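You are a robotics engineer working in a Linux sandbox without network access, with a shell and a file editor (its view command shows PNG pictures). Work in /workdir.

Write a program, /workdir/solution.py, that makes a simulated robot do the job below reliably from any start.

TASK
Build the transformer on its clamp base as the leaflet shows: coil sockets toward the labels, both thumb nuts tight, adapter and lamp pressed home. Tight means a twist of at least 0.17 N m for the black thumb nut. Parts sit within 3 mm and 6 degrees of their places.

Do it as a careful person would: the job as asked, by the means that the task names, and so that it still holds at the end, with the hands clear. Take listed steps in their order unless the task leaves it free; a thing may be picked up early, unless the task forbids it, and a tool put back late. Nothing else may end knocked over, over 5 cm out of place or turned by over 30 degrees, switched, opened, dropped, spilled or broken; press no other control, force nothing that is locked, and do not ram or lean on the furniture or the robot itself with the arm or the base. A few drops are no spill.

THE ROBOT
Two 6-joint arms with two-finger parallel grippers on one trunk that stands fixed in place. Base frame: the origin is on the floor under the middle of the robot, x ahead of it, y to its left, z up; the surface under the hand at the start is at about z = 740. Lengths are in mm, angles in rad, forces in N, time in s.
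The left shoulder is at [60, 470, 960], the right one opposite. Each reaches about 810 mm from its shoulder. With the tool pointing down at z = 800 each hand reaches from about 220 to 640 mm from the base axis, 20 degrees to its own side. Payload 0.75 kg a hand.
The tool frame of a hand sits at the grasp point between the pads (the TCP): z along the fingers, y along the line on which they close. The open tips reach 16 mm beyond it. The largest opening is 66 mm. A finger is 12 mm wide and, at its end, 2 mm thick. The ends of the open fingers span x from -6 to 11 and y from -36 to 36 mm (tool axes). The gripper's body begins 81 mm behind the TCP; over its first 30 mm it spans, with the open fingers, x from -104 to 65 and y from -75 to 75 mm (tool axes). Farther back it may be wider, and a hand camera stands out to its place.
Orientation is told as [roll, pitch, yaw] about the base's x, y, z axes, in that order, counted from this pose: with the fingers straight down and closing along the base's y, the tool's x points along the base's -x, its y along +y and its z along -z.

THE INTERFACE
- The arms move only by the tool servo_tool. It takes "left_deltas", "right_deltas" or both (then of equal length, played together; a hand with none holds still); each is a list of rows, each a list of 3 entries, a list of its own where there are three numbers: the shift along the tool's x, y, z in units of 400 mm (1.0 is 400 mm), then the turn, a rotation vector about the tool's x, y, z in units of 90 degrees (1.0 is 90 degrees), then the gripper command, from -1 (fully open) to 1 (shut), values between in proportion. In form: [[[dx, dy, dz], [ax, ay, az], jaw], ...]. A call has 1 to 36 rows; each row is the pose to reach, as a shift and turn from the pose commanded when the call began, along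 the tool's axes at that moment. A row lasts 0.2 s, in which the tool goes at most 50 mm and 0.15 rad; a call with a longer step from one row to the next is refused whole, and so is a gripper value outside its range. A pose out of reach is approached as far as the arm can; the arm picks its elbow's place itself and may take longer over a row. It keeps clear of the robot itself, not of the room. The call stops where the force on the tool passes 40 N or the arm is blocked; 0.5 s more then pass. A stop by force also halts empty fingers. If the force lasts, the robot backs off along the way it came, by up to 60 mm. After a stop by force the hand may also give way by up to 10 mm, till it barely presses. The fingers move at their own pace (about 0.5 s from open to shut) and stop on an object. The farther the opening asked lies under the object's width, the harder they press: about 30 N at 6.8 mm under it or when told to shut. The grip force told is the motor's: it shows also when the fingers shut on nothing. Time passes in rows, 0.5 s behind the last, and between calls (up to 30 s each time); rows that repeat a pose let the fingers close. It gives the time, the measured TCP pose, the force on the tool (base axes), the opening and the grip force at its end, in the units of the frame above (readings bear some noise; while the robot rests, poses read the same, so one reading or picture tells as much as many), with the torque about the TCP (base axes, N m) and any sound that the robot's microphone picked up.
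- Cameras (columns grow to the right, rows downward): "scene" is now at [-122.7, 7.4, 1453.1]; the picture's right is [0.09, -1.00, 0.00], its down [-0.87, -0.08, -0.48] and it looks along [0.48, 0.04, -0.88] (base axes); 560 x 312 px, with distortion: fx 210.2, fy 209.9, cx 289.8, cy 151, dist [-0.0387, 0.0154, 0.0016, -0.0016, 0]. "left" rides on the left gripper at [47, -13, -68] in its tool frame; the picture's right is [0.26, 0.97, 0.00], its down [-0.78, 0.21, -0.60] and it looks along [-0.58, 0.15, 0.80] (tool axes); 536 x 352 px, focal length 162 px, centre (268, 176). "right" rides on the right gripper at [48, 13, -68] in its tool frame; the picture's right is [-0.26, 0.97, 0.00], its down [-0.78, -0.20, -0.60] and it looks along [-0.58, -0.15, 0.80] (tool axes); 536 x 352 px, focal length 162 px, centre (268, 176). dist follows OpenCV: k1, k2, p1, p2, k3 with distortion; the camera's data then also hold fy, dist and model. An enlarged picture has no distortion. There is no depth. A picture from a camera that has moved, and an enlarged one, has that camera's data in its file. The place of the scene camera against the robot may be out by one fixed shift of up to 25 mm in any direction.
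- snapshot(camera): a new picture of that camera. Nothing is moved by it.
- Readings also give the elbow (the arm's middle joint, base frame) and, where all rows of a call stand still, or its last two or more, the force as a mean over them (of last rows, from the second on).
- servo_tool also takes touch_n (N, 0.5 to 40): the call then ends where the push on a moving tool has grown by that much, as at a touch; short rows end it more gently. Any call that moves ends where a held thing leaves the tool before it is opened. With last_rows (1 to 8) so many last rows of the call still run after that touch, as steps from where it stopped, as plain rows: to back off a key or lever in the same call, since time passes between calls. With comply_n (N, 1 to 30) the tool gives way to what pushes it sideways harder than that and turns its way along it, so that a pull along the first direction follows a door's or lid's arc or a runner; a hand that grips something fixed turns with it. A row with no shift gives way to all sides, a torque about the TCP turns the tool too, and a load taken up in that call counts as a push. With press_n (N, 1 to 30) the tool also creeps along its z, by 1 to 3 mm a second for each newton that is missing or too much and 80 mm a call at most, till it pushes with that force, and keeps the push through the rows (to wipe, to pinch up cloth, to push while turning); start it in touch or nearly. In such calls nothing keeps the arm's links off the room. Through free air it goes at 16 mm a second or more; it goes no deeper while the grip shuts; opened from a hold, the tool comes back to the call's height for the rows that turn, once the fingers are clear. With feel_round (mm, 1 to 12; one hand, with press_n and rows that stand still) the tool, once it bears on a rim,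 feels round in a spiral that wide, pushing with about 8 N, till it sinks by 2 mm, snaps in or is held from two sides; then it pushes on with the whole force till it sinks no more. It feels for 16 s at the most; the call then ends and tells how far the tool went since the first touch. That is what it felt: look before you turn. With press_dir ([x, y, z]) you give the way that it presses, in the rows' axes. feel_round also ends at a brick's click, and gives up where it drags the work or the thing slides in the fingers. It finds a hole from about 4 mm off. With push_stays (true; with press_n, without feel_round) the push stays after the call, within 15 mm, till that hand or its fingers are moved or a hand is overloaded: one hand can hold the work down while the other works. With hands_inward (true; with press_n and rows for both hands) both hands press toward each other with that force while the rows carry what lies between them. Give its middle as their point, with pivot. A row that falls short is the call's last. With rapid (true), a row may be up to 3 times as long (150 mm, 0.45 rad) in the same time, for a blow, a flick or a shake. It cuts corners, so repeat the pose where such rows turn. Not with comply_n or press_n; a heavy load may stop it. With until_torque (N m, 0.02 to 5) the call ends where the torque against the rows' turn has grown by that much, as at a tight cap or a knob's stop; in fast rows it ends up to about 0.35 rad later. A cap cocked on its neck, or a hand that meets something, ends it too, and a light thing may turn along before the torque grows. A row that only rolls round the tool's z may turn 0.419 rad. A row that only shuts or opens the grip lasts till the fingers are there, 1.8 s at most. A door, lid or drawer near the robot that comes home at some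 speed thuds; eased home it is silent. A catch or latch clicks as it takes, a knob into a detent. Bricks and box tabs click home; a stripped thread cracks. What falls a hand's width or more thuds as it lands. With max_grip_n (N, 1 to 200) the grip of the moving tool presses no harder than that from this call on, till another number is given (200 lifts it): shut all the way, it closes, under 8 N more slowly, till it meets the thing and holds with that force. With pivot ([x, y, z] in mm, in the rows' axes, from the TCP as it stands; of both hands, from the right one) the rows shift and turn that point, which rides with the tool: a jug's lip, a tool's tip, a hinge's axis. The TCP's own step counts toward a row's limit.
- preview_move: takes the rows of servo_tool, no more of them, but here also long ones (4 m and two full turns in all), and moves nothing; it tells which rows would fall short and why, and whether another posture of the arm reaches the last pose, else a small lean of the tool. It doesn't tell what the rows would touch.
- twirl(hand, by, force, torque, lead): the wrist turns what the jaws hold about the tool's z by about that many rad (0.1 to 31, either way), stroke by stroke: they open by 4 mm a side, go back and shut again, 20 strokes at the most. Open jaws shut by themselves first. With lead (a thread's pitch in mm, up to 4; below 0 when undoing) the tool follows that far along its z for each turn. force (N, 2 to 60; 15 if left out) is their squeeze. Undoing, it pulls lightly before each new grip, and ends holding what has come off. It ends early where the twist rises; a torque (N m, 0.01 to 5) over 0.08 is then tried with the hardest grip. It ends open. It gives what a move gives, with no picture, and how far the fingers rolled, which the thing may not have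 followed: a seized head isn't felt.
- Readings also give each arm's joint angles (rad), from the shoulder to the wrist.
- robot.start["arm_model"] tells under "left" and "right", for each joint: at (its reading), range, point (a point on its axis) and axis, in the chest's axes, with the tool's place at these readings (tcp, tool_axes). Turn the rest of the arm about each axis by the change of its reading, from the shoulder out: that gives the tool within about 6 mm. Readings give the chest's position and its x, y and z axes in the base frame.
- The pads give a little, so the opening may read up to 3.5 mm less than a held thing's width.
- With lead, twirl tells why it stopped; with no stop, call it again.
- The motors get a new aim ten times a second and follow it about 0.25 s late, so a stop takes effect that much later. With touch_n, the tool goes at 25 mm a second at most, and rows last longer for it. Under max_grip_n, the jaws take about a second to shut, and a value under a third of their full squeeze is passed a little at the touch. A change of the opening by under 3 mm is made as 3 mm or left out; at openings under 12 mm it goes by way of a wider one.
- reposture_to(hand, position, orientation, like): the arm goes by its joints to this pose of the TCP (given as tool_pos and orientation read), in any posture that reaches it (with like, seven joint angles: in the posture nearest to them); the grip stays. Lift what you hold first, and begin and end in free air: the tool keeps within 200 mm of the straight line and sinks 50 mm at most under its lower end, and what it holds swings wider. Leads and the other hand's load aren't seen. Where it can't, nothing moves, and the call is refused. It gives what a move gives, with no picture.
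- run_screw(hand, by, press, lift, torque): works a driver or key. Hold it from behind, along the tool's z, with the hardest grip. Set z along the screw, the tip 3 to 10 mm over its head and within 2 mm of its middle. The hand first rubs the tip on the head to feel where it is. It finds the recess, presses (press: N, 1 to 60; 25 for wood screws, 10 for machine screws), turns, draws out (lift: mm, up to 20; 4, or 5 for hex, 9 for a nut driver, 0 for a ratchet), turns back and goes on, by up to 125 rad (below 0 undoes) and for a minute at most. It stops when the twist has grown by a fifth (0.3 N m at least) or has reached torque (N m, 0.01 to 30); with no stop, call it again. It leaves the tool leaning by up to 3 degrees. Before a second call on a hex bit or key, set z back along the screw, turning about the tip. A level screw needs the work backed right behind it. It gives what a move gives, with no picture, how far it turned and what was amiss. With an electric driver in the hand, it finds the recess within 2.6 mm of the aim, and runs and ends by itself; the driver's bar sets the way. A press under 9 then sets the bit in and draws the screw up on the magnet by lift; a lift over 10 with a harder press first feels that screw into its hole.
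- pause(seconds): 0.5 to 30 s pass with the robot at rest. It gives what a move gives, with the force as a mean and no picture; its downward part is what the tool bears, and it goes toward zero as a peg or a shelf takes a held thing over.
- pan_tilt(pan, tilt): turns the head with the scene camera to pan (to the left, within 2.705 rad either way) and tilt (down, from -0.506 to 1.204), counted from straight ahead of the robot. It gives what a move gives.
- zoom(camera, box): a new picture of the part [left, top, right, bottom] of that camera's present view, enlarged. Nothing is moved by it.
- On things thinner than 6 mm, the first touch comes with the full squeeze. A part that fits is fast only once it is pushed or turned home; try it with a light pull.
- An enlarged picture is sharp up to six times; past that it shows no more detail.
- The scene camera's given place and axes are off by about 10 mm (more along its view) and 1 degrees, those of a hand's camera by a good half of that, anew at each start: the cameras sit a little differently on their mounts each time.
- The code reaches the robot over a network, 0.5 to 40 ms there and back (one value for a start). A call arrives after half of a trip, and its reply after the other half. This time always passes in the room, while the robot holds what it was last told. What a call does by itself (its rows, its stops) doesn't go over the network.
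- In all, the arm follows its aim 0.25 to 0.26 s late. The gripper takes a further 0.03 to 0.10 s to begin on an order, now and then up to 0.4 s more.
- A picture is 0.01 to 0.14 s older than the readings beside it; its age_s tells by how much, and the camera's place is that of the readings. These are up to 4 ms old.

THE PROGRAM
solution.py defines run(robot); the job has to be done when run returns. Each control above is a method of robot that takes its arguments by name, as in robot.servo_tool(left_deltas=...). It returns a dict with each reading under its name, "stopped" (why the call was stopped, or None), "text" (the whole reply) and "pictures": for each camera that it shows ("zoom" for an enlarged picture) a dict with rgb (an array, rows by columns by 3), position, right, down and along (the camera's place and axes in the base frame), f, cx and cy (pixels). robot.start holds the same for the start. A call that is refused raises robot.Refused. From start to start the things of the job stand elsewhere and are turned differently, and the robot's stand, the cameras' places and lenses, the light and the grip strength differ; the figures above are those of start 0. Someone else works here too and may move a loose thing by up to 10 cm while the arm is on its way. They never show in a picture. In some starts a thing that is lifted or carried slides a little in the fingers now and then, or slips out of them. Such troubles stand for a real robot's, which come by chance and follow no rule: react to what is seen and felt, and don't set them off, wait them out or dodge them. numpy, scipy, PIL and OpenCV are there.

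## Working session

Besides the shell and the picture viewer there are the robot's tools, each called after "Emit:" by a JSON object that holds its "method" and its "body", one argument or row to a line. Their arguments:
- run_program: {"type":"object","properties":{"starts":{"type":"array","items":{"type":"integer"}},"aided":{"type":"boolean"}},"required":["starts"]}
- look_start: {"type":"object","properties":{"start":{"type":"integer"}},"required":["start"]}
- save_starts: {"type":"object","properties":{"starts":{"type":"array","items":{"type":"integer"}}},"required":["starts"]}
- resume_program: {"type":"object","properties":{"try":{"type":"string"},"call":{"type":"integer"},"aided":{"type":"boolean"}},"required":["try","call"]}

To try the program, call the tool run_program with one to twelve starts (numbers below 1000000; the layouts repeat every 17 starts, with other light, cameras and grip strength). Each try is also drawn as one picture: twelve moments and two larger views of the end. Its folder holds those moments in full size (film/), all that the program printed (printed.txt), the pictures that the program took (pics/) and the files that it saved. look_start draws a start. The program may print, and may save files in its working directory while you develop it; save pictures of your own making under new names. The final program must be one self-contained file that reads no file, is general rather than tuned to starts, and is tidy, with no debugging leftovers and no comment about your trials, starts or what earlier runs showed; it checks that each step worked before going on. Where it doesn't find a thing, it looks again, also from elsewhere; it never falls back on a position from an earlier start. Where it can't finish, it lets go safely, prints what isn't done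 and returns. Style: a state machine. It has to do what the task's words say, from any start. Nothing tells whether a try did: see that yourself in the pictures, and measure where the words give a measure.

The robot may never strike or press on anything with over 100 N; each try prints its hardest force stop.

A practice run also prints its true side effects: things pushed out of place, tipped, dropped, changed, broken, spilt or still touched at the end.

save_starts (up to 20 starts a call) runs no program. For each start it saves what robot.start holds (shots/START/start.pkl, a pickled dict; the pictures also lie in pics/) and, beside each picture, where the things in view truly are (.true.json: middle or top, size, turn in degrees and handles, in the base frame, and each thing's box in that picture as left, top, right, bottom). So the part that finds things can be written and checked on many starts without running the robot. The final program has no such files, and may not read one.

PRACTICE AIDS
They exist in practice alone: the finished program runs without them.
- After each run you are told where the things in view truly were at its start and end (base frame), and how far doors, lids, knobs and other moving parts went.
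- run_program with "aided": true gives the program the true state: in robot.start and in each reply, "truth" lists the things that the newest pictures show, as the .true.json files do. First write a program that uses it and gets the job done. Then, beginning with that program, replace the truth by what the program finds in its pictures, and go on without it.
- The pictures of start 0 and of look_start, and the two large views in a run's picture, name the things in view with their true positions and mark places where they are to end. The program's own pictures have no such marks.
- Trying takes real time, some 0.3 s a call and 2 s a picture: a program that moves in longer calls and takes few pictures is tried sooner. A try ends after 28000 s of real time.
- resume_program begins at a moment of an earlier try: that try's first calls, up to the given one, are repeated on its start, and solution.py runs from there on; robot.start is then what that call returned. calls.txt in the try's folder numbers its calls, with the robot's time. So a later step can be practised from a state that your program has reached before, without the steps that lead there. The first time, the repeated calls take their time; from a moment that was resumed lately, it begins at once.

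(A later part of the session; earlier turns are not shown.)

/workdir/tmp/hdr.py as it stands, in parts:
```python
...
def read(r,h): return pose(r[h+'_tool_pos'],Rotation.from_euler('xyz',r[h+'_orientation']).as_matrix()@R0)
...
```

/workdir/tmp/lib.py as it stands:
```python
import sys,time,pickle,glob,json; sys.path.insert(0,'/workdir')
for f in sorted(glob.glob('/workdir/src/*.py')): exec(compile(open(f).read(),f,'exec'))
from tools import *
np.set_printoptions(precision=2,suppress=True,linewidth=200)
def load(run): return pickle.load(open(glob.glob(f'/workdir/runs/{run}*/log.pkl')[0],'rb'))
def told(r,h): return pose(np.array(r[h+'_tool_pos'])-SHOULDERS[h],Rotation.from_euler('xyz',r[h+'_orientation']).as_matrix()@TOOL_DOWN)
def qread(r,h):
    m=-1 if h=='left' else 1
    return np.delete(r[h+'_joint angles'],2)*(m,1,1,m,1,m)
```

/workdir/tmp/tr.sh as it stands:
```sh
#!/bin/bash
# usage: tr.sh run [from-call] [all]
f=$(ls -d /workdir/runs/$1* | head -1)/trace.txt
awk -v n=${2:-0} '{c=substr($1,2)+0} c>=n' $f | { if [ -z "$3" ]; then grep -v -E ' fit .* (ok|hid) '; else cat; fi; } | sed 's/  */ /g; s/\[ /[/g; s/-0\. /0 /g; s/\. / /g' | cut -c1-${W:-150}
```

View /workdir/tmp/a.png

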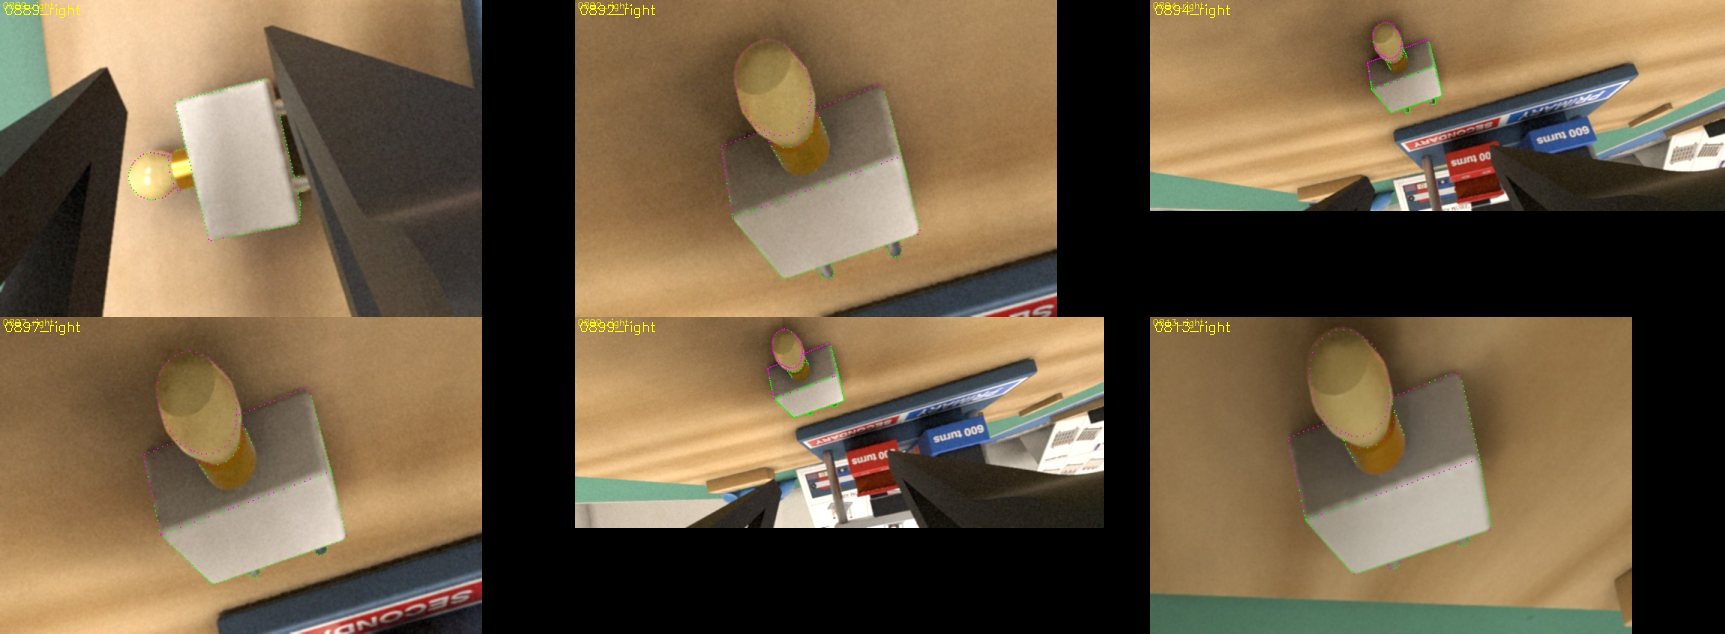

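```bash
cd /workdir && cat src/c_vision.py
```

```text
# ---------------------------------------------------------------------------
# Pictures, and fitting a shape's edges to one
# ---------------------------------------------------------------------------

MAT_RGB = np.array([71.0, 112.0, 86.0])
PAINTS = {
    "red": lambda r, g, b: ramp(r / g, 1.7, 2.3) * ramp(r, 25, 45),
    "blue": lambda r, g, b: ramp(b / g, 1.3, 1.55) * ramp(b / r, 1.7, 2.2) * ramp(b, 25, 45),
    "navy": lambda r, g, b: ramp(b / r, 0.9, 1.2) * ramp(b / g, 0.9, 1.02) * ramp(g, 130, 100),
    "slate": lambda r, g, b: ramp(b / r, 1.15, 1.35) * ramp(g, 130, 100),
    "copper": lambda r, g, b: ramp(r / g, 1.3, 1.7) * ramp(g, 80, 55),
    "black": lambda r, g, b: ramp(g, 80, 55) * ramp(r / b, 1.9, 1.5) * ramp(g / r, 1.4, 1.2),
    "iron": lambda r, g, b: np.maximum(
        ramp(np.maximum(r, g), 68, 48) * ramp(r / g, 1.9, 1.5) * ramp(b / g, 1.4, 1.2),
        ramp(r / b, 1.9, 1.5) * ramp(g / r, 1.42, 1.15) * ramp(b / r, 1.25, 1.1) * ramp(g, 150, 120)),
    "white": lambda r, g, b: ramp(r / b, 1.75, 1.45) * ramp(g / r, 1.2, 1.08) * ramp(r, 70, 110),
    "bulb": lambda r, g, b: ramp(r / b, 1.3, 1.5) * ramp(r / g, 1.27, 1.17) * ramp(g / r, 1.1, 1.0),
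    "wood": lambda r, g, b: (ramp(r / b, 1.55, 1.9) * ramp(r / g, 1.08, 1.2) * ramp(r / g, 1.9, 1.6)
                             * ramp(r, 45, 70)),
    "mat": lambda r, g, b: ramp(g / r, 1.2, 1.42) * ramp(g / b, 1.05, 1.2) * ramp(g, 35, 55),
    "finger": lambda r, g, b: ramp(np.maximum(np.maximum(r, g), b), 85, 60),
    "steel": lambda r, g, b: np.full_like(r, 0.6),
}


class View:
    """One picture, with colours scaled so that the mat looks like MAT_RGB."""

    def __init__(self, picture, gain=1.0):
        self.f, self.centre = picture["f"], np.array([picture["cx"], picture["cy"]]) - 0.5
        self.rgb = cv2.GaussianBlur((picture["rgb"] * gain).astype(np.float32), (0, 0), 0.7)
        self.size = np.array(self.rgb.shape[1::-1])
        axes = np.array([picture["right"], picture["down"], picture["along"]]).T
        self.told = pose(picture["position"], Rotation.from_matrix(axes).as_matrix())
        self._paints = {}

    def paint(self, name):
        if name not in self._paints:
            self._paints[name] = PAINTS[name](*cv2.split(self.rgb + 4)).astype(np.float32)
        return self._paints[name]

    def project(self, points):
        return self.f * points[..., :2] / np.maximum(points[..., 2:], 1e-3) + self.centre

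    def rays(self, pixels):
        xy = (np.asarray(pixels, float) - self.centre) / self.f
        return np.concatenate([xy, np.ones_like(xy[..., :1])], -1)

    def holds(self, pixels, border=0):
        return ((pixels >= border) & (pixels <= self.size - 1 - border)).all(-1)


def sample(image, pixels):
    pixels = np.ascontiguousarray(pixels, np.float32)
    return cv2.remap(image, pixels, None, cv2.INTER_LINEAR, borderMode=cv2.BORDER_REPLICATE)


class Outline:
    """The visible edge points of a shape at the pose T in the camera's frame.

    blockers lists (shape, pose in the camera's frame, margin) of what may hide them."""

    def __init__(self, view, shape, T, blockers=(), spacing=3.0):
        eye = inv(T)[:3, 3]
        sight = unit(eye - shape.point)
        front1, front2 = (shape.face1 * sight).sum(1), (shape.face2 * sight).sum(1)
        rim = front1 * front2 < 0
        crease = (front1 > 0.08) & (front2 > 0.08) & ~shape.smooth
        out = unit(np.cross(shape.tangent, sight))
        out *= np.where((out * shape.out).sum(1) < 0, -1, 1)[:, None]
        bulge = np.where(rim[:, None], out, shape.out) - shape.face1 - shape.face2
        local = shape.point + shape.rounding[:, None] * bulge
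        seen = apply(T, local)
        pixel = view.project(seen)
        index = np.flatnonzero((rim | crease) & (seen[:, 2] > 10) & view.holds(pixel, 3)
                               & (np.abs((shape.tangent * sight).sum(1)) < 0.97))
        run = unit(view.project(apply(T, local[index] + 0.1 * shape.tangent[index])) - pixel[index])
        cell = np.c_[pixel[index] / spacing, 4 * shape.out[index]].round()
        keep = np.sort(np.unique(cell, axis=0, return_index=True)[1])
        keep = keep[~shape.hides(eye, shape.point[index[keep]] + 0.1 * shape.out[index[keep]], -0.05)]
        self.unblocked = len(keep)
        for other, place, margin in blockers:
            back = inv(place)
            keep = keep[~other.hides(back[:3, 3], apply(back, seen[index[keep]]), margin)]
        self.index = index = index[keep]
        self.local, self.seen, self.pixel, self.run = local[index], seen[index], pixel[index], run[keep]
        self.rim, self.inside, self.outside = rim[index], shape.inside[index], shape.outside[index]
        facing = np.where(rim, np.maximum(front1, front2), np.minimum(front1, front2))[index]
        self.inside = np.where((self.inside == "iron") & (facing < 0.4), "steel", self.inside)  # it then mirrors
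        across = self.run[:, ::-1] * (1, -1)
        outward = view.project(apply(T, self.local + 0.1 * out[index])) - self.pixel
        self.across = across * np.where((across * outward).sum(1) < 0, -1, 1)[:, None]
        self.sharp = self.rim | (self.outside != "")
        self.slope = self.slope_along(view, T, self.across)

    def __len__(self):
        return len(self.index)

    def slope_along(self, view, T, way):
        """How far each point moves along way in the picture for a change of the pose."""
        depth = self.seen[:, 2:]
        g = np.c_[way, -(way * self.seen[:, :2] / depth).sum(1)] * view.f / depth @ T[:3, :3]
        return np.c_[g, np.cross(self.local, g)]

    def evidence(self, view, reach):
        """For each point and each offset across its edge, how well the picture shows that edge."""
        offsets = np.arange(-reach - 3, reach + 4)
        line = self.pixel[:, None] + offsets[:, None] * self.across[:, None]
        tone = sum(sample(view.rgb, line + k * self.run[:, None]) for k in (-1.5, 0, 1.5)) / 3
        step = np.linalg.norm(tone[:, 4:-2] - tone[:, 2:-4], axis=2)
        contrast = step / np.sqrt(2 * (tone[:, 4:-2] + tone[:, 2:-4]).mean(2) + 32)
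        colour = np.ones_like(step)
        for name in set(self.inside) - {"steel"}:
            mine = self.inside == name
            paint = sample(view.paint(name), line[mine])
            inner, outer = np.maximum(paint[:, :-6], paint[:, 1:-5]), paint[:, 6:]
            apart = np.where(self.sharp[mine, None], 1 - 0.5 * outer, 0.2 + 0.8 * outer)
            colour[mine] = (0.1 + 0.9 * inner) * apart
        for name in set(self.outside) - {""}:
            mine = self.outside == name
            paint = sample(view.paint(name), line[mine])
            colour[mine] *= 0.3 + 0.7 * np.maximum(paint[:, 6:], paint[:, 5:-1])
        colour[self.inside == "steel"] *= 0.6
        return step, ramp(contrast, 0.25, 1.2) * colour * view.holds(line[:, 3:-3], 1)


class Fit:
    """Fits the pose T of a shape in the camera's frame, given its covariance beforehand."""

    PIXEL_ERROR = 1.6

    def __init__(self, view, shape, T, covariance, blockers=(), seed=0):
        self.view, self.shape, self.blockers = view, shape, blockers
        self.expected, self.T = T, T
        self.covariance, self.firmness = covariance, np.linalg.inv(covariance)
        self.count, self.support, self.visible, self.in_view = 0, 0.0, 0.0, 0
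        self.information, self.pull = np.zeros((6, 6)), np.zeros(6)
        self._search(np.random.default_rng(seed))
        for reach, widths in ((9, (4, 3, 2)), (6, (2, 1.5, 1.1)), (4, (1.1, 0.9, 0.8))):
            if not self._refine(reach, widths):
                break

    @property
    def change(self):
        return change_between(self.expected, self.T)

    @property
    def in_plain_view(self):
        return self.in_view > 30 and self.visible > 0.2

    def _search(self, random):
        """Coarse to fine random search for the pose that puts the edges on likely pixels."""
        scatter = self.covariance * 1.5
        for _ in range(4):
            edge = Outline(self.view, self.shape, self.T, self.blockers, spacing=7)
            if len(edge) < 8:
                return
            doubt = np.sqrt(np.percentile(np.einsum("ij,jk,ik->i", edge.slope, scatter, edge.slope), 75))
            if doubt < 1.5:
                return
            reach = int(min(3 * doubt + 4, 120))
            trust, way = np.where(edge.sharp, 1, 0.4), unit(edge.slope[:, :3])
            rarity = np.einsum("ij,jk,ik->i", way, np.linalg.inv(way.T * trust @ way / trust.sum() + 0.1 * LEVEL), way)
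            score = (edge.evidence(self.view, reach)[1] * (trust * rarity / rarity.mean())[:, None]).astype(np.float32)
            blur = max(1.0, doubt / 4)
            score = cv2.dilate(score, np.ones((1, 2 * int(blur / 1.5) + 1), np.uint8))
            score = cv2.GaussianBlur(score, (0, 1), blur, borderType=cv2.BORDER_REPLICATE)
            offset, mean = self.change, np.zeros(6)
            rows = np.arange(len(edge))
            for count in (2500, 600, 600):
                tries = mean + random.standard_normal((count, 6)) @ np.linalg.cholesky(scatter).T
                tries[0] = mean
                at = np.clip(tries @ edge.slope.T + reach + 0.5, 0, 2 * reach).astype(int)
                cost = np.einsum("ij,jk,ik->i", tries + offset, self.firmness, tries + offset)
                mean = tries[np.argmax(score[rows, at].mean(1) - 0.003 * cost)]
                scatter = scatter * 0.3
            scatter = scatter * 0.16 / 0.3 ** 3
            self.T = nudge(self.T, mean)

    def _refine(self, reach, widths):
        edge = Outline(self.view, self.shape, self.T, self.blockers)
        self.in_view, self.visible = len(edge), len(edge) / max(edge.unblocked, 1)
        if len(edge) < 8:
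            self.count, self.support = 0, 0.0
            return False
        step, score = edge.evidence(self.view, reach + 1)
        before, at, after = step[:, :-2], step[:, 1:-1], step[:, 2:]
        strength = (at >= before) * (at > after) * score[:, 1:-1]
        bend = np.minimum(before - 2 * at + after, -1e-6)
        place = np.arange(-reach, reach + 1) + np.clip(0.5 * (before - after) / bend, -0.5, 0.5)
        trust = np.where(edge.sharp, 1, 0.35) / self.PIXEL_ERROR ** 2
        offset, move = self.change, np.zeros(6)
        for width in np.repeat(widths, 2):
            likely = strength * np.exp(-0.5 * ((place - (edge.slope @ move)[:, None]) / width) ** 2)
            total = likely.sum(1)
            found = (likely * place).sum(1) / (total + 1e-9)
            weight = total / (total + 0.15)
            weighted = edge.slope.T * weight * trust / max(1, width)
            self.information = weighted @ edge.slope
            move = np.linalg.solve(self.information + self.firmness, weighted @ found - self.firmness @ offset)
        self.T = nudge(self.T, move)
        self.pull = (self.information + self.firmness) @ self.change
        self.edge, self.weight = edge, weight  #dev
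        self.count = float(weight.sum())
        self.support = self._weakest_share(unit(edge.slope[:, :3]), trust / trust.max(), weight)
        return True

    @staticmethod
    def _weakest_share(way, trust, found):
        """The share of edges found, among those that tell about a shift in the worst direction."""
        slack = (5 + 0.02 * trust.sum()) * LEVEL
        achieved = way.T * trust * found @ way + np.average(found, weights=trust) * slack
        return float(np.linalg.eigvals(np.linalg.solve(way.T * trust @ way + slack, achieved)).real.min())
```

```bash
cd /workdir && W=150 tmp/tr.sh 035_start47 805 all | grep "locate\|SETBACK\|lamp right at\|lamp left at\|fit . lamp" | awk '{ $2=""; print }' | sed -n 1,70p | cut -c1-110 | awk 'NR<12 || /locate s|SETBACK|387|411/'
```

```text
[807  fit r lamp NO n0 s0.00 v1.00 m0 [-0.1 -0.1 0 0 0 -0.1]
[809  locate right lamp False 0.9 [400.9 -174.4 757.5 58.6 -83.7 -83.7] 0.52
[809  fit r lamp ok n165 s0.52 v1.00 m0 [0 0.1 -0.1 0.1 0 0 ]
[809  lamp right at [405.1 -176.9 757.5 37.5 -104.2 -104.5] grasp [0 10.7 8.7 105.7 -105.7 35.9] rest False
[813  fit r lamp ok n121 s0.35 v1.00 m1 [-0.7 0.6 -0.2 -0.3 0.1 -0.2]
[815  locate right lamp False 0.82 [404.5 -176.3 757.5 37.3 -104.6 -104.4] 0.45
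[815  fit r lamp ok n113 s0.45 v1.00 m0 [0 0 0 0.1 0.1 0 ]
[815  lamp right at [405.3 -177.2 757.7 36.9 -103.3 -105.4] grasp [0 11.7 7.2 100.8 -100.8 41.8] rest False
[818  fit r lamp ok n132 s0.37 v1.00 m2 [-0.7 1.8 0.1 -0.3 -0.4 0.5]
[820  locate right lamp False 0.91 [404.6 -175.6 757.6 37.9 -104.3 -104.1] 0.49
[820  fit r lamp ok n146 s0.50 v1.00 m0 [0 -0.1 -0.1 -0.1 0 0 ]
[881  SETBACK lamp it is not where it was
[892  locate scene leaflet False 0.79 [721.4 197.6 745 0.8 1.4 60 ] 0.38
[892  locate scene lamp False 1.25 [404.2 -176.2 757.5 37.9 -104.1 -104.1] 0.69
```

```bash
cd /workdir && W=150 tmp/tr.sh 035_start46 565 | head -48; cat > tmp/t46.py <<'EOF'
exec(open('/workdir/tmp/lib2.py').read())
import sys
run,name=sys.argv[1],sys.argv[2]; a,b=int(sys.argv[3]),int(sys.argv[4])
log=load(run); last=None
for i,l in enumerate(log):
    if not a<=i<=b: continue
    v=sorted((tuple(t['centre']),t['yaw'],t['tilt']) for t in l[2].get('truth') or [] if t['name']==name)
    if v and v!=last: print(i,l[0],v); last=v
EOF
python tmp/t46.py 035_start46 "clamp base" 540 660
```

```text
[565 633s] stroke twist 0.04 23.5 h 3.9 T[0 0 4.] y91 t0
[574 644s] stroke twist 0.03 23.5 h 3.3 T[0 0 3.] y225 t0
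[583 656s] stroke twist 0.07 23.5 h 2.5 T[0 0 3.] y0 t0
[589 662s] fit r base JUMP n211 s0.72 v0.33 m40 [2.7 0.6 2.1 0 -0.2 -1.7]
[594 669s] stroke twist 0.06 23.2 h 1.6 T[0 0 2.] y136 t0
[603 681s] stroke twist 0.08 23.2 h 1.2 T[0 0 1.] y-90 t0
[612 696s] stroke twist 0.07 0.0 h 0.6 T[0 0 2.] y233 t0
[616 700s] fit r base NO n28 s0.05 v0.32 m3 [-1 2 -0.7 0 0.2 0.1]
[616 700s] fit r red coil NO n16 s0.11 v0.32 m1 [1.1 -0.2 -0.2 0 -0.1 0 ]
[616 700s] fit r bar NO n25 s0.09 v0.21 m6 [2.5 0.3 -0.5 0 0 0.2]
[616 700s] fit r thumb nut NO n11 s0.04 v0.97 m1 [0.5 -0.8 -0.6 0 0 0 ]
[616 700s] SETBACK thumb nut it is not on its stud
[616 700s] == recover (989)
[617 702s] == search (991)
[628 709s] fit s board JUMP n422 s0.69 v0.97 m78 [11.2 14.4 -0.9 0 0.3 0.7]
[628 709s] fit s base JUMP n366 s0.63 v0.50 m183 [19.9 14 1.4 -0.3 -0.4 5.7]
[628 709s] == check (1000)
[631 716s] check thumb nut 0.65 [0 0.5 0.3 -0.3 0.8 0 ] T[0 -1 2.] y204 t0
[631 716s] == choose (1005)
[631 716s] == run_down (1005)
[644 734s] stroke twist 0.1 24.0 h 0.7 T[0 -1 2.] y-7 t0
[647 739s] == tighten (1029)
[656 750s] SETBACK thumb nut it is not between the fingers
[656 750s] == recover (1045)
[658 753s] == search (1048)
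[668 758s] == check (1056)
[671 764s] check thumb nut 0.67 [0.1 0.8 -0.7 -0.4 0.4 0 ] T[1 0 2.] y-6 t0
[671 764s] == choose (1060)
[671 764s] == run_down (1060)
[674 771s] == tighten (1065)
[700 796s] tighten [0.08 0.1 0.03 0.07 0.02 0.09 0.12 0.18 0.18 0.2 0.18 0.15 0.14 0.11 0.09] 23.5 None h -0.5 T[-1 -1 0.] y213 t0
[719 811s] tighten [0.04 0.09 0.07 0.07 0.12 0.09 0.11 0.15 0.14 0.19 0.11 0.15 0.12 0.11 0.11] 23.5 None h -0.3 T[0 0 0.] y71 t0
[732 826s] SETBACK thumb nut it is not between the fingers
[732 826s] == recover (1147)
[734 830s] == search (1149)
[744 835s] == check (1157)
[747 841s] check thumb nut 0.65 [0.2 0.9 -1.5 0 0.1 0 ] T[0 0 0.] y70 t0
[747 841s] == choose (1163)
[747 841s] == run_down (1163)
[750 848s] == tighten (1168)
[770 865s] tighten [0.02 0.11 0.12 0.2 0.19 0.24 0.24 0.27 0.22 0.12 0.09 0.4 0.47] 22.4 None h -1.1 T[0 0 0.] y7 t0
[772 868s] == check (1196)
[775 871s] check thumb nut 0.62 [0.1 0.5 -1.3 -0.2 0 0 ] T[0 0 0.] y7 t0
[775 871s] == choose (1199)
[775 871s] adapter right at [378.6 -266.5 748.6 57.6 -84.7 -84.8] grasp [0 9.9 3.2 69.3 69.3 -69.3] rest [359.7 -24.9 757.5 64.3 -76.6 -76.6]
[775 871s] == approach (1201)
[782 880s] locate right adapter False 1.44 [378.7 -266.9 748.5 58.1 -84.3 -84.6] 0.61
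[782 880s] == choose (1212)
540 servo_tool [((444.0, 71.0, 813.0), -89.0, 0)]
549 servo_tool [((444.0, 70.0, 813.0), -89.0, 0)]
611 servo_tool [((451.0, 80.0, 813.0), -88.0, 0)]
613 servo_tool [((463.0, 83.0, 813.0), -83.0, 0)]
614 servo_tool [((464.0, 83.0, 813.0), -83.0, 0)]
615 servo_tool [((464.0, 84.0, 813.0), -83.0, 0)]
656 servo_tool [((463.0, 84.0, 813.0), -83.0, 0)]
```

```bash
cd /workdir && cat > tmp/t47.py <<'EOF'
exec(open('/workdir/tmp/lib2.py').read())
import sys
run,a,b=sys.argv[1],int(sys.argv[2]),int(sys.argv[3]); h=sys.argv[4]
log=load(run)
for i in range(a,b+1):
    n,k,r,_=log[i]
    if n=='zoom': continue
    rows=k.get(h+'_deltas')
    t=[(tuple(int(c) for c in x['centre']),int(x['yaw'])) for x in r.get('truth') or [] if x['name']=='black thumb nut']
    print(i,n,'%.1f'%r['clock'],rows and (len(rows),np.round(np.array(rows[-1][0])*400,1),np.round(np.array(rows[-1][1])*1.571,2),round(rows[-1][2],2)),{x:v for x,v in k.items() if 'deltas' not in x and x!='tag'},r.get(h+'_tool_pos'),r.get(h+'_gripper_width'),r.get(h+'_finger_force'),r.get(h+'_ft_force'),r.get('stopped'),t)
EOF
python tmp/t47.py 035_start46 595 614 right | sed 's/array//g; s/  */ /g' | cut -c1-260; echo; python tmp/t47.py 035_start46 648 657 right | sed 's/array//g; s/  */ /g' | cut -c1-260;  echo; python tmp/t47.py 035_start46 724 732 right | sed 's/array//g; s/  */ /g' | cut -c1-260
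```

```text
595 servo_tool 670.0 (2, ([0., 0., 0.]), ([0., 0., 0.]), -0.27) {} [441.7, -8.8, 888.4] 42.4 0.2 [-9.8, -11.1, -3.6] None [((443, 152, 871), 88), ((445, -12, 873), 46)]
596 servo_tool 672.0 (7, ([0., 0., 0.]), ([-0. , 0. , -2.8]), -0.27) {} [442.5, -9.1, 891.0] 42.4 0.1 [-3.3, -5.7, -1.5] None [((443, 152, 871), 88), ((445, -12, 873), 46)]
597 servo_tool 673.1 (3, ([0., 0., 0.]), ([-0. , -0. , -1.2]), -0.27) {} [442.9, -7.6, 890.8] 42.4 0.1 [5.1, 6.6, 0.8] None [((443, 152, 871), 88), ((445, -12, 873), 46)]
599 servo_tool 674.5 (2, ([-2.8, 5.3, 16. ]), ([-0.02, -0.01, -0.01]), -0.27) {} [442.4, -8.4, 887.2] 42.4 0.1 [2.6, 3.1, 3.9] None [((443, 152, 871), 88), ((445, -12, 873), 46)]
601 servo_tool 677.4 (3, ([ 2.8, -4.2, -14.6]), ([0.02, 0.01, 0.01]), 1.0) {'max_grip_n': 10} [442.5, -8.3, 889.7] 23.8 8.9 [-9.7, -11.0, -0.3] None [((443, 152, 871), 88), ((445, -12, 873), 46)]
602 servo_tool 679.3 (7, ([0., 0., 0.]), ([0. , 0. , 2.81]), 1.0) {} [441.5, -8.2, 887.6] 23.2 9.5 [13.8, 15.7, 6.1] None [((443, 152, 871), 88), ((445, -12, 872), -108)]
603 servo_tool 680.6 (3, ([0., 0., 0.]), ([0. , 0. , 1.2]), 1.0) {} [442.0, -7.1, 887.2] 23.2 10.5 [7.7, 8.7, -0.2] None [((443, 152, 871), 88), ((445, -12, 872), -179)]
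604 servo_tool 681.8 (2, ([0., 0., 0.]), ([0., 0., 0.]), -0.27) {} [441.7, -7.4, 887.3] 42.4 0.0 [-1.1, 1.4, -1.1] None [((443, 152, 871), 88), ((445, -12, 872), -179)]
605 servo_tool 683.7 (7, ([0., 0., 0.]), ([-0. , 0. , -2.8]), -0.27) {} [441.5, -8.1, 887.5] 42.4 0.1 [9.8, 11.1, 1.6] None [((443, 152, 871), 88), ((445, -12, 872), -179)]
606 servo_tool 684.8 (3, ([0., 0., 0.]), ([-0. , 0. , -1.2]), -0.27) {} [441.8, -7.8, 889.1] 42.4 0.1 [0.3, 0.3, -0.9] None [((443, 152, 871), 88), ((445, -12, 872), -179)]
608 servo_tool 686.1 (2, ([ 0.7, 3.6, 11.8]), ([-0.02, -0.01, -0. ]), -0.27) {} [441.1, -8.0, 885.7] 42.4 0.0 [-12.7, -14.1, -1.5] None [((443, 152, 871), 88), ((445, -12, 872), -179)]
610 servo_tool 692.5 (3, ([ -0.4, -2.8, -10.8]), ([ 0.02, 0.01, -0. ]), 1.0) {'max_grip_n': 10} [440.7, -8.1, 882.0] 24.3 9.3 [2.7, 2.8, -4.6] None [((443, 152, 871), 88), ((445, -12, 872), -176)]
611 servo_tool 694.6 (7, ([0., 0., 0.]), ([0. , 0. , 2.8]), 1.0) {} [434.6, -5.7, 883.2] 0.0 0.1 [3.9, 9.3, 2.2] None [((448, 162, 871), 90), ((454, -2, 872), 125)]
612 servo_tool 695.8 (3, ([0., 0., 0.]), ([0. , 0. , 1.2]), 1.0) {} [434.5, -5.0, 883.7] 0.0 0.1 [-0.1, 2.6, -0.7] None [((448, 162, 871), 90), ((454, -2, 872), 145)]
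613 servo_tool 696.9 (2, ([0., 0., 0.]), ([0., 0., 0.]), -0.27) {} [435.4, -6.6, 886.4] 41.6 0.0 [-15.4, -14.8, -4.1] None [((454, 165, 871), 95), ((473, 2, 872), 137)]
614 servo_tool 698.8 (7, ([0., 0., 0.]), ([-0. , 0. , -2.8]), -0.27) {} [442.7, -10.1, 889.3] 41.3 0.0 [1.9, 0.4, 4.8] None [((454, 165, 871), 95), ((473, 2, 872), 117)]

648 servo_tool 739.7 (2, ([0., 0., 0.]), ([0. , 0. , 0.71]), -0.27) {} [470.6, 4.5, 890.8] 42.1 0.1 [-11.1, -13.6, -3.5] None [((454, 165, 871), 95), ((473, 2, 872), -90)]
650 servo_tool 740.9 (2, ([-1. , 4.7, 12.7]), ([-0.02, 0. , 0.01]), -0.27) {} [470.2, 6.9, 886.3] 42.1 0.1 [-16.0, -18.9, -2.6] None [((454, 165, 871), 95), ((473, 2, 872), -90)]
652 servo_tool 742.2 (2, ([ -1.6, -6.7, -22.8]), ([ 0.03, -0. , -0.02]), -0.27) {} [470.5, 6.0, 886.9] 42.1 0.0 [17.8, 19.4, -0.1] None [((454, 165, 871), 95), ((473, 2, 872), -90)]
654 servo_tool 743.4 (2, ([ 0.1, 0.9, -0. ]), ([ 0. , -0. , 0.01]), -0.27) {} [469.4, 4.9, 886.6] 42.1 0.1 [18.7, 20.5, -0.3] None [((454, 165, 871), 95), ((473, 2, 872), -90)]
656 servo_tool 749.7 (3, ([ 2.3, 3.7, 11. ]), ([-0.02, 0. , -0. ]), 1.0) {'max_grip_n': 200} [469.5, 4.4, 884.4] 27.3 33.3 [13.9, 15.8, 0.1] None [((454, 165, 871), 95), ((473, 2, 872), -89)]
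657 servo_tool 750.8 (2, ([0., 0., 0.]), ([0., 0., 0.]), -0.13) {} [469.6, 4.1, 884.4] 37.3 0.0 [10.6, 11.1, 0.2] None [((454, 165, 871), 95), ((473, 2, 872), -89)]

725 servo_tool 816.8 (2, ([ 6.5, 7.8, 23. ]), ([-0.04, 0.01, 0.02]), -0.27) {} [469.4, 3.8, 888.0] 41.6 0.0 [-4.1, -4.1, 1.9] None [((454, 165, 871), 95), ((473, 2, 871), -13)]
727 servo_tool 818.0 (2, ([-2.6, 1. , 2. ]), ([-0., 0., -0.]), -0.27) {} [470.2, 4.2, 883.6] 41.6 0.1 [-15.0, -18.8, -2.1] None [((454, 165, 871), 95), ((473, 2, 871), -13)]
729 servo_tool 819.3 (2, ([ -4.5, -9.9, -28.3]), ([ 0.04, -0.02, -0.01]), -0.27) {} [470.5, 6.6, 891.3] 41.6 0.1 [-4.2, -5.1, -5.2] None [((454, 165, 871), 95), ((473, 2, 871), -13)]
731 servo_tool 820.6 (2, ([5.8, 3.2, 6. ]), ([-0.01, 0.01, 0.01]), -0.27) {} [469.7, 4.1, 883.7] 41.6 0.1 [12.6, 14.8, -1.2] None [((454, 165, 871), 95), ((473, 2, 871), -13)]
732 servo_tool 826.5 (3, ([-0.4, 4.6, 11. ]), ([-0.02, 0. , -0. ]), 1.0) {'max_grip_n': 200} [469.9, 3.8, 881.9] 27.8 33.5 [4.4, 5.5, -1.4] None [((454, 165, 871), 95), ((473, 2, 871), -13)]
```

```bash
cd /workdir && sed -n '/^class Drive/,$p' src/e_arm.py
```

```text
class Drive:
    """How far the aim must lead each soft joint: its sag, plus its friction in the way it moves.

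    A Kalman filter learns the rest: a drift of the tool's pose that changes as the aim moves on,
    and for each joint an offset and more or less friction."""

    STIFFNESS = np.array([100.0, 265, 227, 50, 100, 20])  # N m / rad
    SAG = np.array([0, 26, 9.5, 38, 17.6, 0]) / 1000  # rad, with the hand 500 mm out from the joint
    FRICTION = np.array([2.3, 2.9, 2.8, 2.3, 2.9, 2.6]) / 1000
    LOAD_FRICTION = np.array([0, 17.3, 5.6, 0, 0, 0]) / 1000
    SCATTER = np.diag(np.repeat([0.7, 0.002, 0.001, 0.0007], [3, 3, 6, 6]) ** 2)
    MEMORY = np.repeat([30.0, 1000, 1e5], 6)  # mm

    def __init__(self):
        self.learned, self.covariance = np.zeros(18), self.SCATTER.copy()

    def slope(self, q, way):
        to_tool = np.kron(np.eye(2), forward(q)[:3, :3].T)
        return np.c_[np.linalg.solve(jacobian(q), to_tool), np.eye(6), np.diag(way)]

    def lead(self, q, way, push, weight):
        """push is the force that the tool is to exert and weight what it carries, in N."""
        T, elbow, wrist, axes = chain(q)
        joints = np.array([np.zeros(3), np.zeros(3), elbow, wrist, wrist, wrist])
        lever = (np.cross((wrist + T[:3, 3]) / 2 - joints, UP) * axes).sum(1) / 500
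        bend = jacobian(q)[:3].T @ ((push + weight * UP) @ T[:3, :3]) / 1000 / self.STIFFNESS
        friction = self.FRICTION + self.LOAD_FRICTION * np.abs(lever) * (1 + weight / 25)
        return self.SAG * lever + bend + way * friction + self.slope(q, way) @ self.learned

    def forget(self, distance):
        kept = np.exp(-distance / self.MEMORY)
        self.learned *= kept
        self.covariance = self.covariance * np.outer(kept, kept) + self.SCATTER * (1 - kept ** 2)

    def learn(self, q, way, moved, shortfall):
        """Returns the part of the joints' shortfall that is real, not rounding of the encoders."""
        H = self.slope(q, way) * moved[:, None]
        cross = self.covariance @ H.T
        gain = cross @ np.linalg.inv(H @ cross + 0.001 ** 2 * np.eye(6))
        self.learned += gain @ shortfall
        self.covariance -= gain @ cross.T
        return H @ gain @ shortfall


class Arm:
    CAMERAS = {
        "left": pose((47.4, -12.5, -68), Rotation.from_euler("ZX", (75.16, -36.63), degrees=True).as_matrix()),
        "right": pose((47.3, 12.5, -67.8), Rotation.from_euler("ZX", (104.84, -36.62), degrees=True).as_matrix())}
    SLACK = spread(0.7, 0.2)
    ROUNDING = 0.0014  # of the joint readings

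    def __init__(self, robot, side, belief):
        self.robot, self.side = robot, side
        self.root = Node(belief, None, pose(SHOULDERS[side]), spread((2, 2, 3), 0.15))
        self.joints = Linkage(belief, self.root, self.reading(robot.start))
        self.tool = Node(belief, self.joints, np.eye(4), self.SLACK)
        self.camera = Node(belief, self.tool, self.CAMERAS[side], spread((4, 4, 9), 0.6))
        self.drive, self.push, self.way = Drive(), np.zeros(3), np.zeros(6)
        self.aim = self.goal = self.joints.read
        self.jaw, self.load, self.reply, self.synced = FULL_OPENING, None, robot.start, False
        self.strength = 14.6  # N m: under a greater burden the shoulder holds, but cannot rise
        self.grudges = []  # poses of the tool at which something has failed
        self.sounds = ""

    @property
    def place(self):
        return self.tool.place

    @property
    def opening(self):
        return self.reply[self.side + "_gripper_width"]

    @property
    def posture(self):
        return self.joints.read + self.joints.offsets

    @property
    def weight(self):
        return self.load.kind.weight if self.load else 0

    @property
    def twist(self):
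        """The torque against a clockwise roll."""
        return -self.place[:3, 2] @ self.reply[self.side + "_wrist_torque"]

    def reading(self, reply):
        """The joint readings, refined by the finer reading of the tool's pose."""
        mirror = -1 if self.side == "left" else 1
        q = np.delete(reply[self.side + "_joint angles"], 2) * (mirror, 1, 1, mirror, 1, mirror)
        told = pose(reply[self.side + "_tool_pos"] - SHOULDERS[self.side],
                    Rotation.from_euler("xyz", reply[self.side + "_orientation"]).as_matrix() @ TOOL_DOWN)
        weights = np.array([0.004] * 3 + [1.0] * 3)
        J, miss = jacobian(q) * weights[:, None], change_between(forward(q), told) * weights
        return q + np.linalg.solve(J.T @ J + np.eye(6), J.T @ miss)

    def take_over(self):
        """Sets the servo's aim to a known pose near the present one, as rows count from it."""
        aim = self.aim_for(self.joints.read, np.zeros(6))
        T = forward(aim)
        try:
            self.reply = self.robot.reposture_to(
                hand=self.side, position=(T[:3, 3] + SHOULDERS[self.side]).tolist(),
                orientation=Rotation.from_matrix(T[:3, :3] @ TOOL_DOWN).as_euler("xyz").tolist(),
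                like=list(self.reply[self.side + "_joint angles"]))
        except self.robot.Refused:
            return
        self.aim, self.way, self.goal, self.synced = aim, np.zeros(6), self.joints.read, True
        self.check_stop()
        self.note(self.reading(self.reply))

    def check_stop(self):
        """After a stop the servo aims at the pose in which the arm has come to rest."""
        if self.reply["stopped"]:
            self.aim = self.goal = self.reading(self.reply)
            self.note(self.aim)
            self.synced = False
            raise Setback(f"the {self.side} arm was stopped: {self.reply['stopped']}")

    def posture_for(self, T):
        return inverse(inv(self.root.place) @ T @ inv(self.tool.local))

    def overloaded(self, q):
        return burden(q, self.weight) > self.strength

    def within_strength(self, last, q):
        """The posture q, or the next best one if the shoulder cannot rise to it from the posture last."""
        return with_shoulder_at(last[1], q) if q[1] < last[1] and self.overloaded(last) else q

    def place_at(self, q):
        return self.root.place @ forward(q) @ self.tool.local

    def send(self, aims, jaws=None, **options):
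        """Plays one row for each aim, split into as many rows and calls as the servo needs."""
        rows, last = [], self.aim
        for aim, jaw in zip(aims, jaws or [self.jaw] * len(aims)):
            step = change_between(forward(last), forward(aim))
            pure_roll = norm(step[:5] * (1, 1, 1, 200, 200)) < 1e-6
            count = int(max(norm(step[:3]) / 47, norm(step[3:]) / (0.41 if pure_roll else 0.142))) + 1
            rows += [(last + (aim - last) * (k + 1) / count, jaw) for k in range(count)]
            last = aim
        while rows:
            origin, deltas = forward(self.aim), []
            while rows and len(deltas) < 36 and not (deltas and norm(deltas[-1][1]) > 1.7):
                self.aim, self.jaw = rows.pop(0)
                step = change_between(origin, forward(self.aim))
                deltas.append([list(step[:3] / 400), list(step[3:] / (90 * DEG)), 1 - 2 * self.jaw / FULL_OPENING])
            self.reply = self.robot.servo_tool(**{self.side + "_deltas": deltas}, **options)
            self.sounds += str(self.reply.get("heard", ""))
            self.check_stop()
        return self.reading(self.reply)

    def note(self, read):
        distance = norm((read - self.joints.read) * (500, 500, 300, 200, 200, 100))
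        self.tool.fade(np.exp(-distance / 100), self.SLACK)
        self.tool.doubt(spread(0.4, 0.1))
        self.joints.read = read

    def aim_for(self, goal, way):
        return goal + self.drive.lead(goal, way, self.push, self.weight)

    def follow(self, postures, free=True, dwell=0):
        """Goes through the postures, a row for each. A move that is not free may meet resistance."""
        start = last = self.joints.read if free else self.goal
        rows, way = [], self.way
        for q in postures:
            goal = self.within_strength(last + self.joints.offsets, q) - self.joints.offsets
            moving = np.abs(goal - last) > 0.0003
            way, last = np.where(moving, np.sign(goal - last), way), np.where(moving, goal, last)
            rows.append((goal, way))
        step = change_between(forward(self.aim), forward(self.aim_for(goal, way)))
        self.drive.forget(norm(step[:3]) + 380 * norm(step[3:]) + 0.5)
        try:
            read = self.send([self.aim_for(*row) for row in rows + rows[-1:] * dwell])
        except Setback:
            if goal[1] < self.joints.read[1] - 0.02 and burden(self.posture, self.weight) > 13.8:
                self.strength = min(self.strength, burden(self.posture, self.weight) - 0.3)
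            raise
        self.goal, self.way = goal, way
        if free and self.synced:
            moved = last != start
            real = self.drive.learn(goal, way, moved, goal - read)
            read = np.clip(np.where(moved, goal - real, start), read - self.ROUNDING, read + self.ROUNDING)
        self.note(read)

    def travel(self, waypoints):
        """Goes along straight lines in joint space, easing in and out of each."""
        postures, last = [], self.posture
        for q in waypoints:
            along_way = forward(np.linspace(last, q, 8))
            steps = np.array([change_between(a, b) for a, b in zip(along_way, along_way[1:])])
            rows = max(np.linalg.norm(steps[:, :3], axis=1).sum() / 34, np.linalg.norm(steps[:, 3:], axis=1).sum() / 0.115,
                       np.abs(q - last).max() / 0.14)
            speed = np.minimum(np.minimum(np.arange(int(rows) + 3) + 1, np.arange(int(rows) + 3)[::-1] + 0.7), 3)
            postures += [last + (q - last) * part for part in speed.cumsum() / speed.sum()]
            last = q
        self.follow(postures, dwell=1)

    def slide(self, T, pace=10.0, free=True, dwell=0):
        """Takes the tool straight to T at pace mm a row."""
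        start = self.place if free else self.place_at(self.goal + self.joints.offsets)
        step = change_between(start, T)
        count = int(max(norm(step[:3]), 120 * norm(step[3:])) / pace) + 1
        postures = np.array([self.posture_for(blend(start, T, (k + 1) / count)) for k in range(count)])
        beyond = np.maximum(LOWEST - postures, postures - HIGHEST).max() > 0.07
        if beyond or np.abs(np.diff(postures, axis=0, prepend=[self.posture])).max() > 1:
            raise Setback(f"the {self.side} arm cannot reach")
        self.follow(postures, free, dwell)

    def bear_down(self, force):
        """Leans straight down with a force on what stops the tool."""
        sinking = np.linalg.solve(jacobian(self.goal), np.r_[-forward(self.goal)[2, :3], 0, 0, 0])
        self.push, self.way = -force * UP, np.tanh(sinking / 0.0004)
        self.note(self.send([self.aim_for(self.goal, self.way)] * 3))

    def roll(self, angle, pace=0.41, **options):
        """Turns the last joint alone to an angle."""
        way = np.r_[self.way[:5], np.sign(angle - self.posture[5])]
        goal = np.r_[self.goal[:5], angle - self.joints.offsets[5]]
        aim = np.r_[self.aim[:5], self.aim_for(goal, way)[5]]
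        read = self.send(np.linspace(self.aim, aim, int(abs(aim[5] - self.aim[5]) / pace) + 2)[1:], **options)
        self.goal, self.way = goal, way
        self.note(np.clip(np.r_[self.joints.read[:5], goal[5]], read - self.ROUNDING, read + self.ROUNDING))

    def squeeze(self, opening, **options):
        """Opens or shuts the fingers and leaves the aim as it is."""
        read = self.send([self.aim] * 2, [opening] * 2, **options)
        self.note(np.clip(self.joints.read, read - self.ROUNDING, read + self.ROUNDING))

    def set_jaw(self, opening, **options):
        """Opens or shuts the fingers while the joints rest in the middle of their friction."""
        self.way, self.goal = np.zeros(6), self.joints.read
        aim = self.aim_for(self.goal, self.way)
        opening = float(np.clip(opening, 0, FULL_OPENING))
        read = self.send([aim] * 3, [self.jaw, opening, opening], **options)
        self.note(np.clip(self.goal, read - self.ROUNDING, read + self.ROUNDING))
```

```bash
cd /workdir && cat > tmp/t48.py <<'EOF'
exec(open('/workdir/tmp/lib2.py').read())
import sys
log=load('035_start46')
for i in (598,599,600,601,607,608,609,610,653,654,655,656):
    n,k,r,dt=log[i]
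    print(i,n,r.get('clock'),r.get('right_tool_pos'),r.get('right_joint angles'), round(dt,2))
print(log[610][2]['text'][:600]); print(log[609][2]['text'][:400])
EOF
python tmp/t48.py; W=150 tmp/tr.sh 035_start46 607 all | head -20 | grep -v " hid "
```

```text
598 zoom None None None 0.44
599 servo_tool 674.5 [442.4, -8.4, 887.2] [0.869, 0.862, 0.0, 0.796, 0.03, 1.312, -2.018] 0.7
600 zoom None None None 0.44
601 servo_tool 677.4 [442.5, -8.3, 889.7] [0.869, 0.862, 0.0, 0.789, 0.03, 1.321, -2.018] 2.2
607 zoom None None None 0.51
608 servo_tool 686.1 [441.1, -8.0, 885.7] [0.871, 0.866, 0.0, 0.792, 0.031, 1.316, -2.014] 0.87
609 zoom None None None 0.43
610 servo_tool 692.5 [440.7, -8.1, 882.0] [0.873, 0.866, 0.0, 0.805, 0.028, 1.306, -2.014] 7.16
653 zoom None None None 0.52
654 servo_tool 743.4 [469.4, 4.9, 886.6] [0.852, 0.895, 0.0, 0.75, 0.028, 1.21, -1.312] 0.71
655 zoom None None None 0.51
656 servo_tool 749.7 [469.5, 4.4, 884.4] [0.85, 0.89, 0.0, 0.77, 0.031, 1.192, -1.311] 9.16
clock: 692.5
left_tool_pos: [291.2, 469.9, 1083.8]
left_orientation: [-0.025, 0.017, -0.004]
left_ft_force: [1.1, 0.0, -1.1]
left_mean force: [0.18, 0.21, -0.45]
left_wrist_torque: [0.02, 0.01, 0.01]
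left_gripper_width: 65.9
left_finger_force: 0.0
left_joint angles: [-0.021, -0.408, 0.0, 1.897, 0.024, 1.67, -0.024]
left_elbow: [-4.1, 469.0, 1259.1]
right_tool_pos: [440.7, -8.1, 882.0]
right_orientation: [-0.161, 0.044, 2.878]
right_ft_force: [2.7, 2.8, -4.6]
right_mean force: [2.53, 3.13, -4.84]
right_wrist_torque: [0.01, 0.01, 0.04]
right_gripper_width: 24.3
right_finger_force: 9.3
right_join
1.75 times; it has an f, cx and cy of its own
[607 685s] fit r base ok n218 s0.72 v0.34 m1 [0 -0.4 -0.4 -0.2 -0.2 0.2]
[607 685s] fit r red coil ok n100 s0.72 v0.33 m3 [0.2 -0.2 -0.2 0.1 0.5 0 ]
[607 685s] fit r blue coil ok n35 s0.43 v0.22 m2 [-0.4 0.5 -0.9 0.1 -0.1 0 ]
[607 685s] fit r bar ok n102 s0.68 v0.23 m0 [0.1 -0.2 0.1 0 0 0.2]
[607 685s] fit r yoke ok n16 s0.60 v0.11 m0 [0 0 0 0 0 0.1]
[607 685s] fit r thumb nut ok n87 s0.65 v1.00 m0 [0 -0.1 -0.2 0 0.1 -0.1]
[609 686s] fit r base ok n210 s0.74 v0.32 m12 [1 0.1 1.3 -0.2 -0.1 -1 ]
[609 686s] fit r red coil ok n103 s0.73 v0.35 m3 [0.1 -0.4 0.4 0.1 0.4 -0.2]
[609 686s] fit r blue coil ok n41 s0.42 v0.25 m1 [0.1 0.2 -0.3 0 0 -0.1]
[609 686s] fit r bar ok n97 s0.68 v0.22 m1 [0 -0.4 0.4 -0.1 0 -0.2]
[609 686s] fit r yoke ok n27 s0.64 v0.19 m0 [0 0.1 0 0 0 0.1]
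[609 686s] fit r thumb nut ok n90 s0.66 v1.00 m2 [-0.3 -0.2 0.5 0 0 -0.1]
[612 696s] stroke twist 0.07 0.0 h 0.6 T[0 0 2.] y233 t0
[616 700s] fit r base NO n28 s0.05 v0.32 m3 [-1 2 -0.7 0 0.2 0.1]
[616 700s] fit r red coil NO n16 s0.11 v0.32 m1 [1.1 -0.2 -0.2 0 -0.1 0 ]
```

```bash
cd /workdir && sed -n '/^def turning_pose/,$p' src/f_plan.py; ls runs/035_start46/pics | sed -n '/^6[015]/p' | tr '\n' ' '; rm -f tmp/a.png; python tools.py tmp/a.png 3 0.7 runs/035_start46/fits/0600_right.jpg runs/035_start46/fits/0609_right.jpg runs/035_start46/fits/0655_right.jpg $(ls runs/035_start46/pics/{601,610,656}*right*.png)
```

```text
def turning_pose(arm, nut):
    """The hand around a nut, as upright as the arm's reach allows, with the last joint in the middle of its range."""
    centre = nut.place[:3, 3]
    out = unit((centre - arm.root.place[:3, 3]) * (1, 1, 0))
    leans, y = np.arange(0, 30, 0.25) * DEG, np.cross(UP, out)
    axes = np.outer(np.sin(leans), out) - np.outer(np.cos(leans), UP)
    poses = np.array([pose(centre - 13.4 * z, np.c_[np.cross(y, z), y, z]) for z in axes])
    return poses[np.argmin((leans / (15 * DEG)) ** 2 + 4 * ramp(arm.posture_for(poses)[:, 2], 0.85, 0.3) ** 2)]
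602_zoom.json 602_zoom.png 604_zoom.json 604_zoom.png 611_zoom.json 611_zoom.png 613_zoom.json 613_zoom.png 651_zoom.json 651_zoom.png 653_zoom.json 653_zoom.png ls: cannot access 'runs/035_start46/pics/601*right*.png': No such file or directory
ls: cannot access 'runs/035_start46/pics/610*right*.png': No such file or directory
ls: cannot access 'runs/035_start46/pics/656*right*.png': No such file or directory
```

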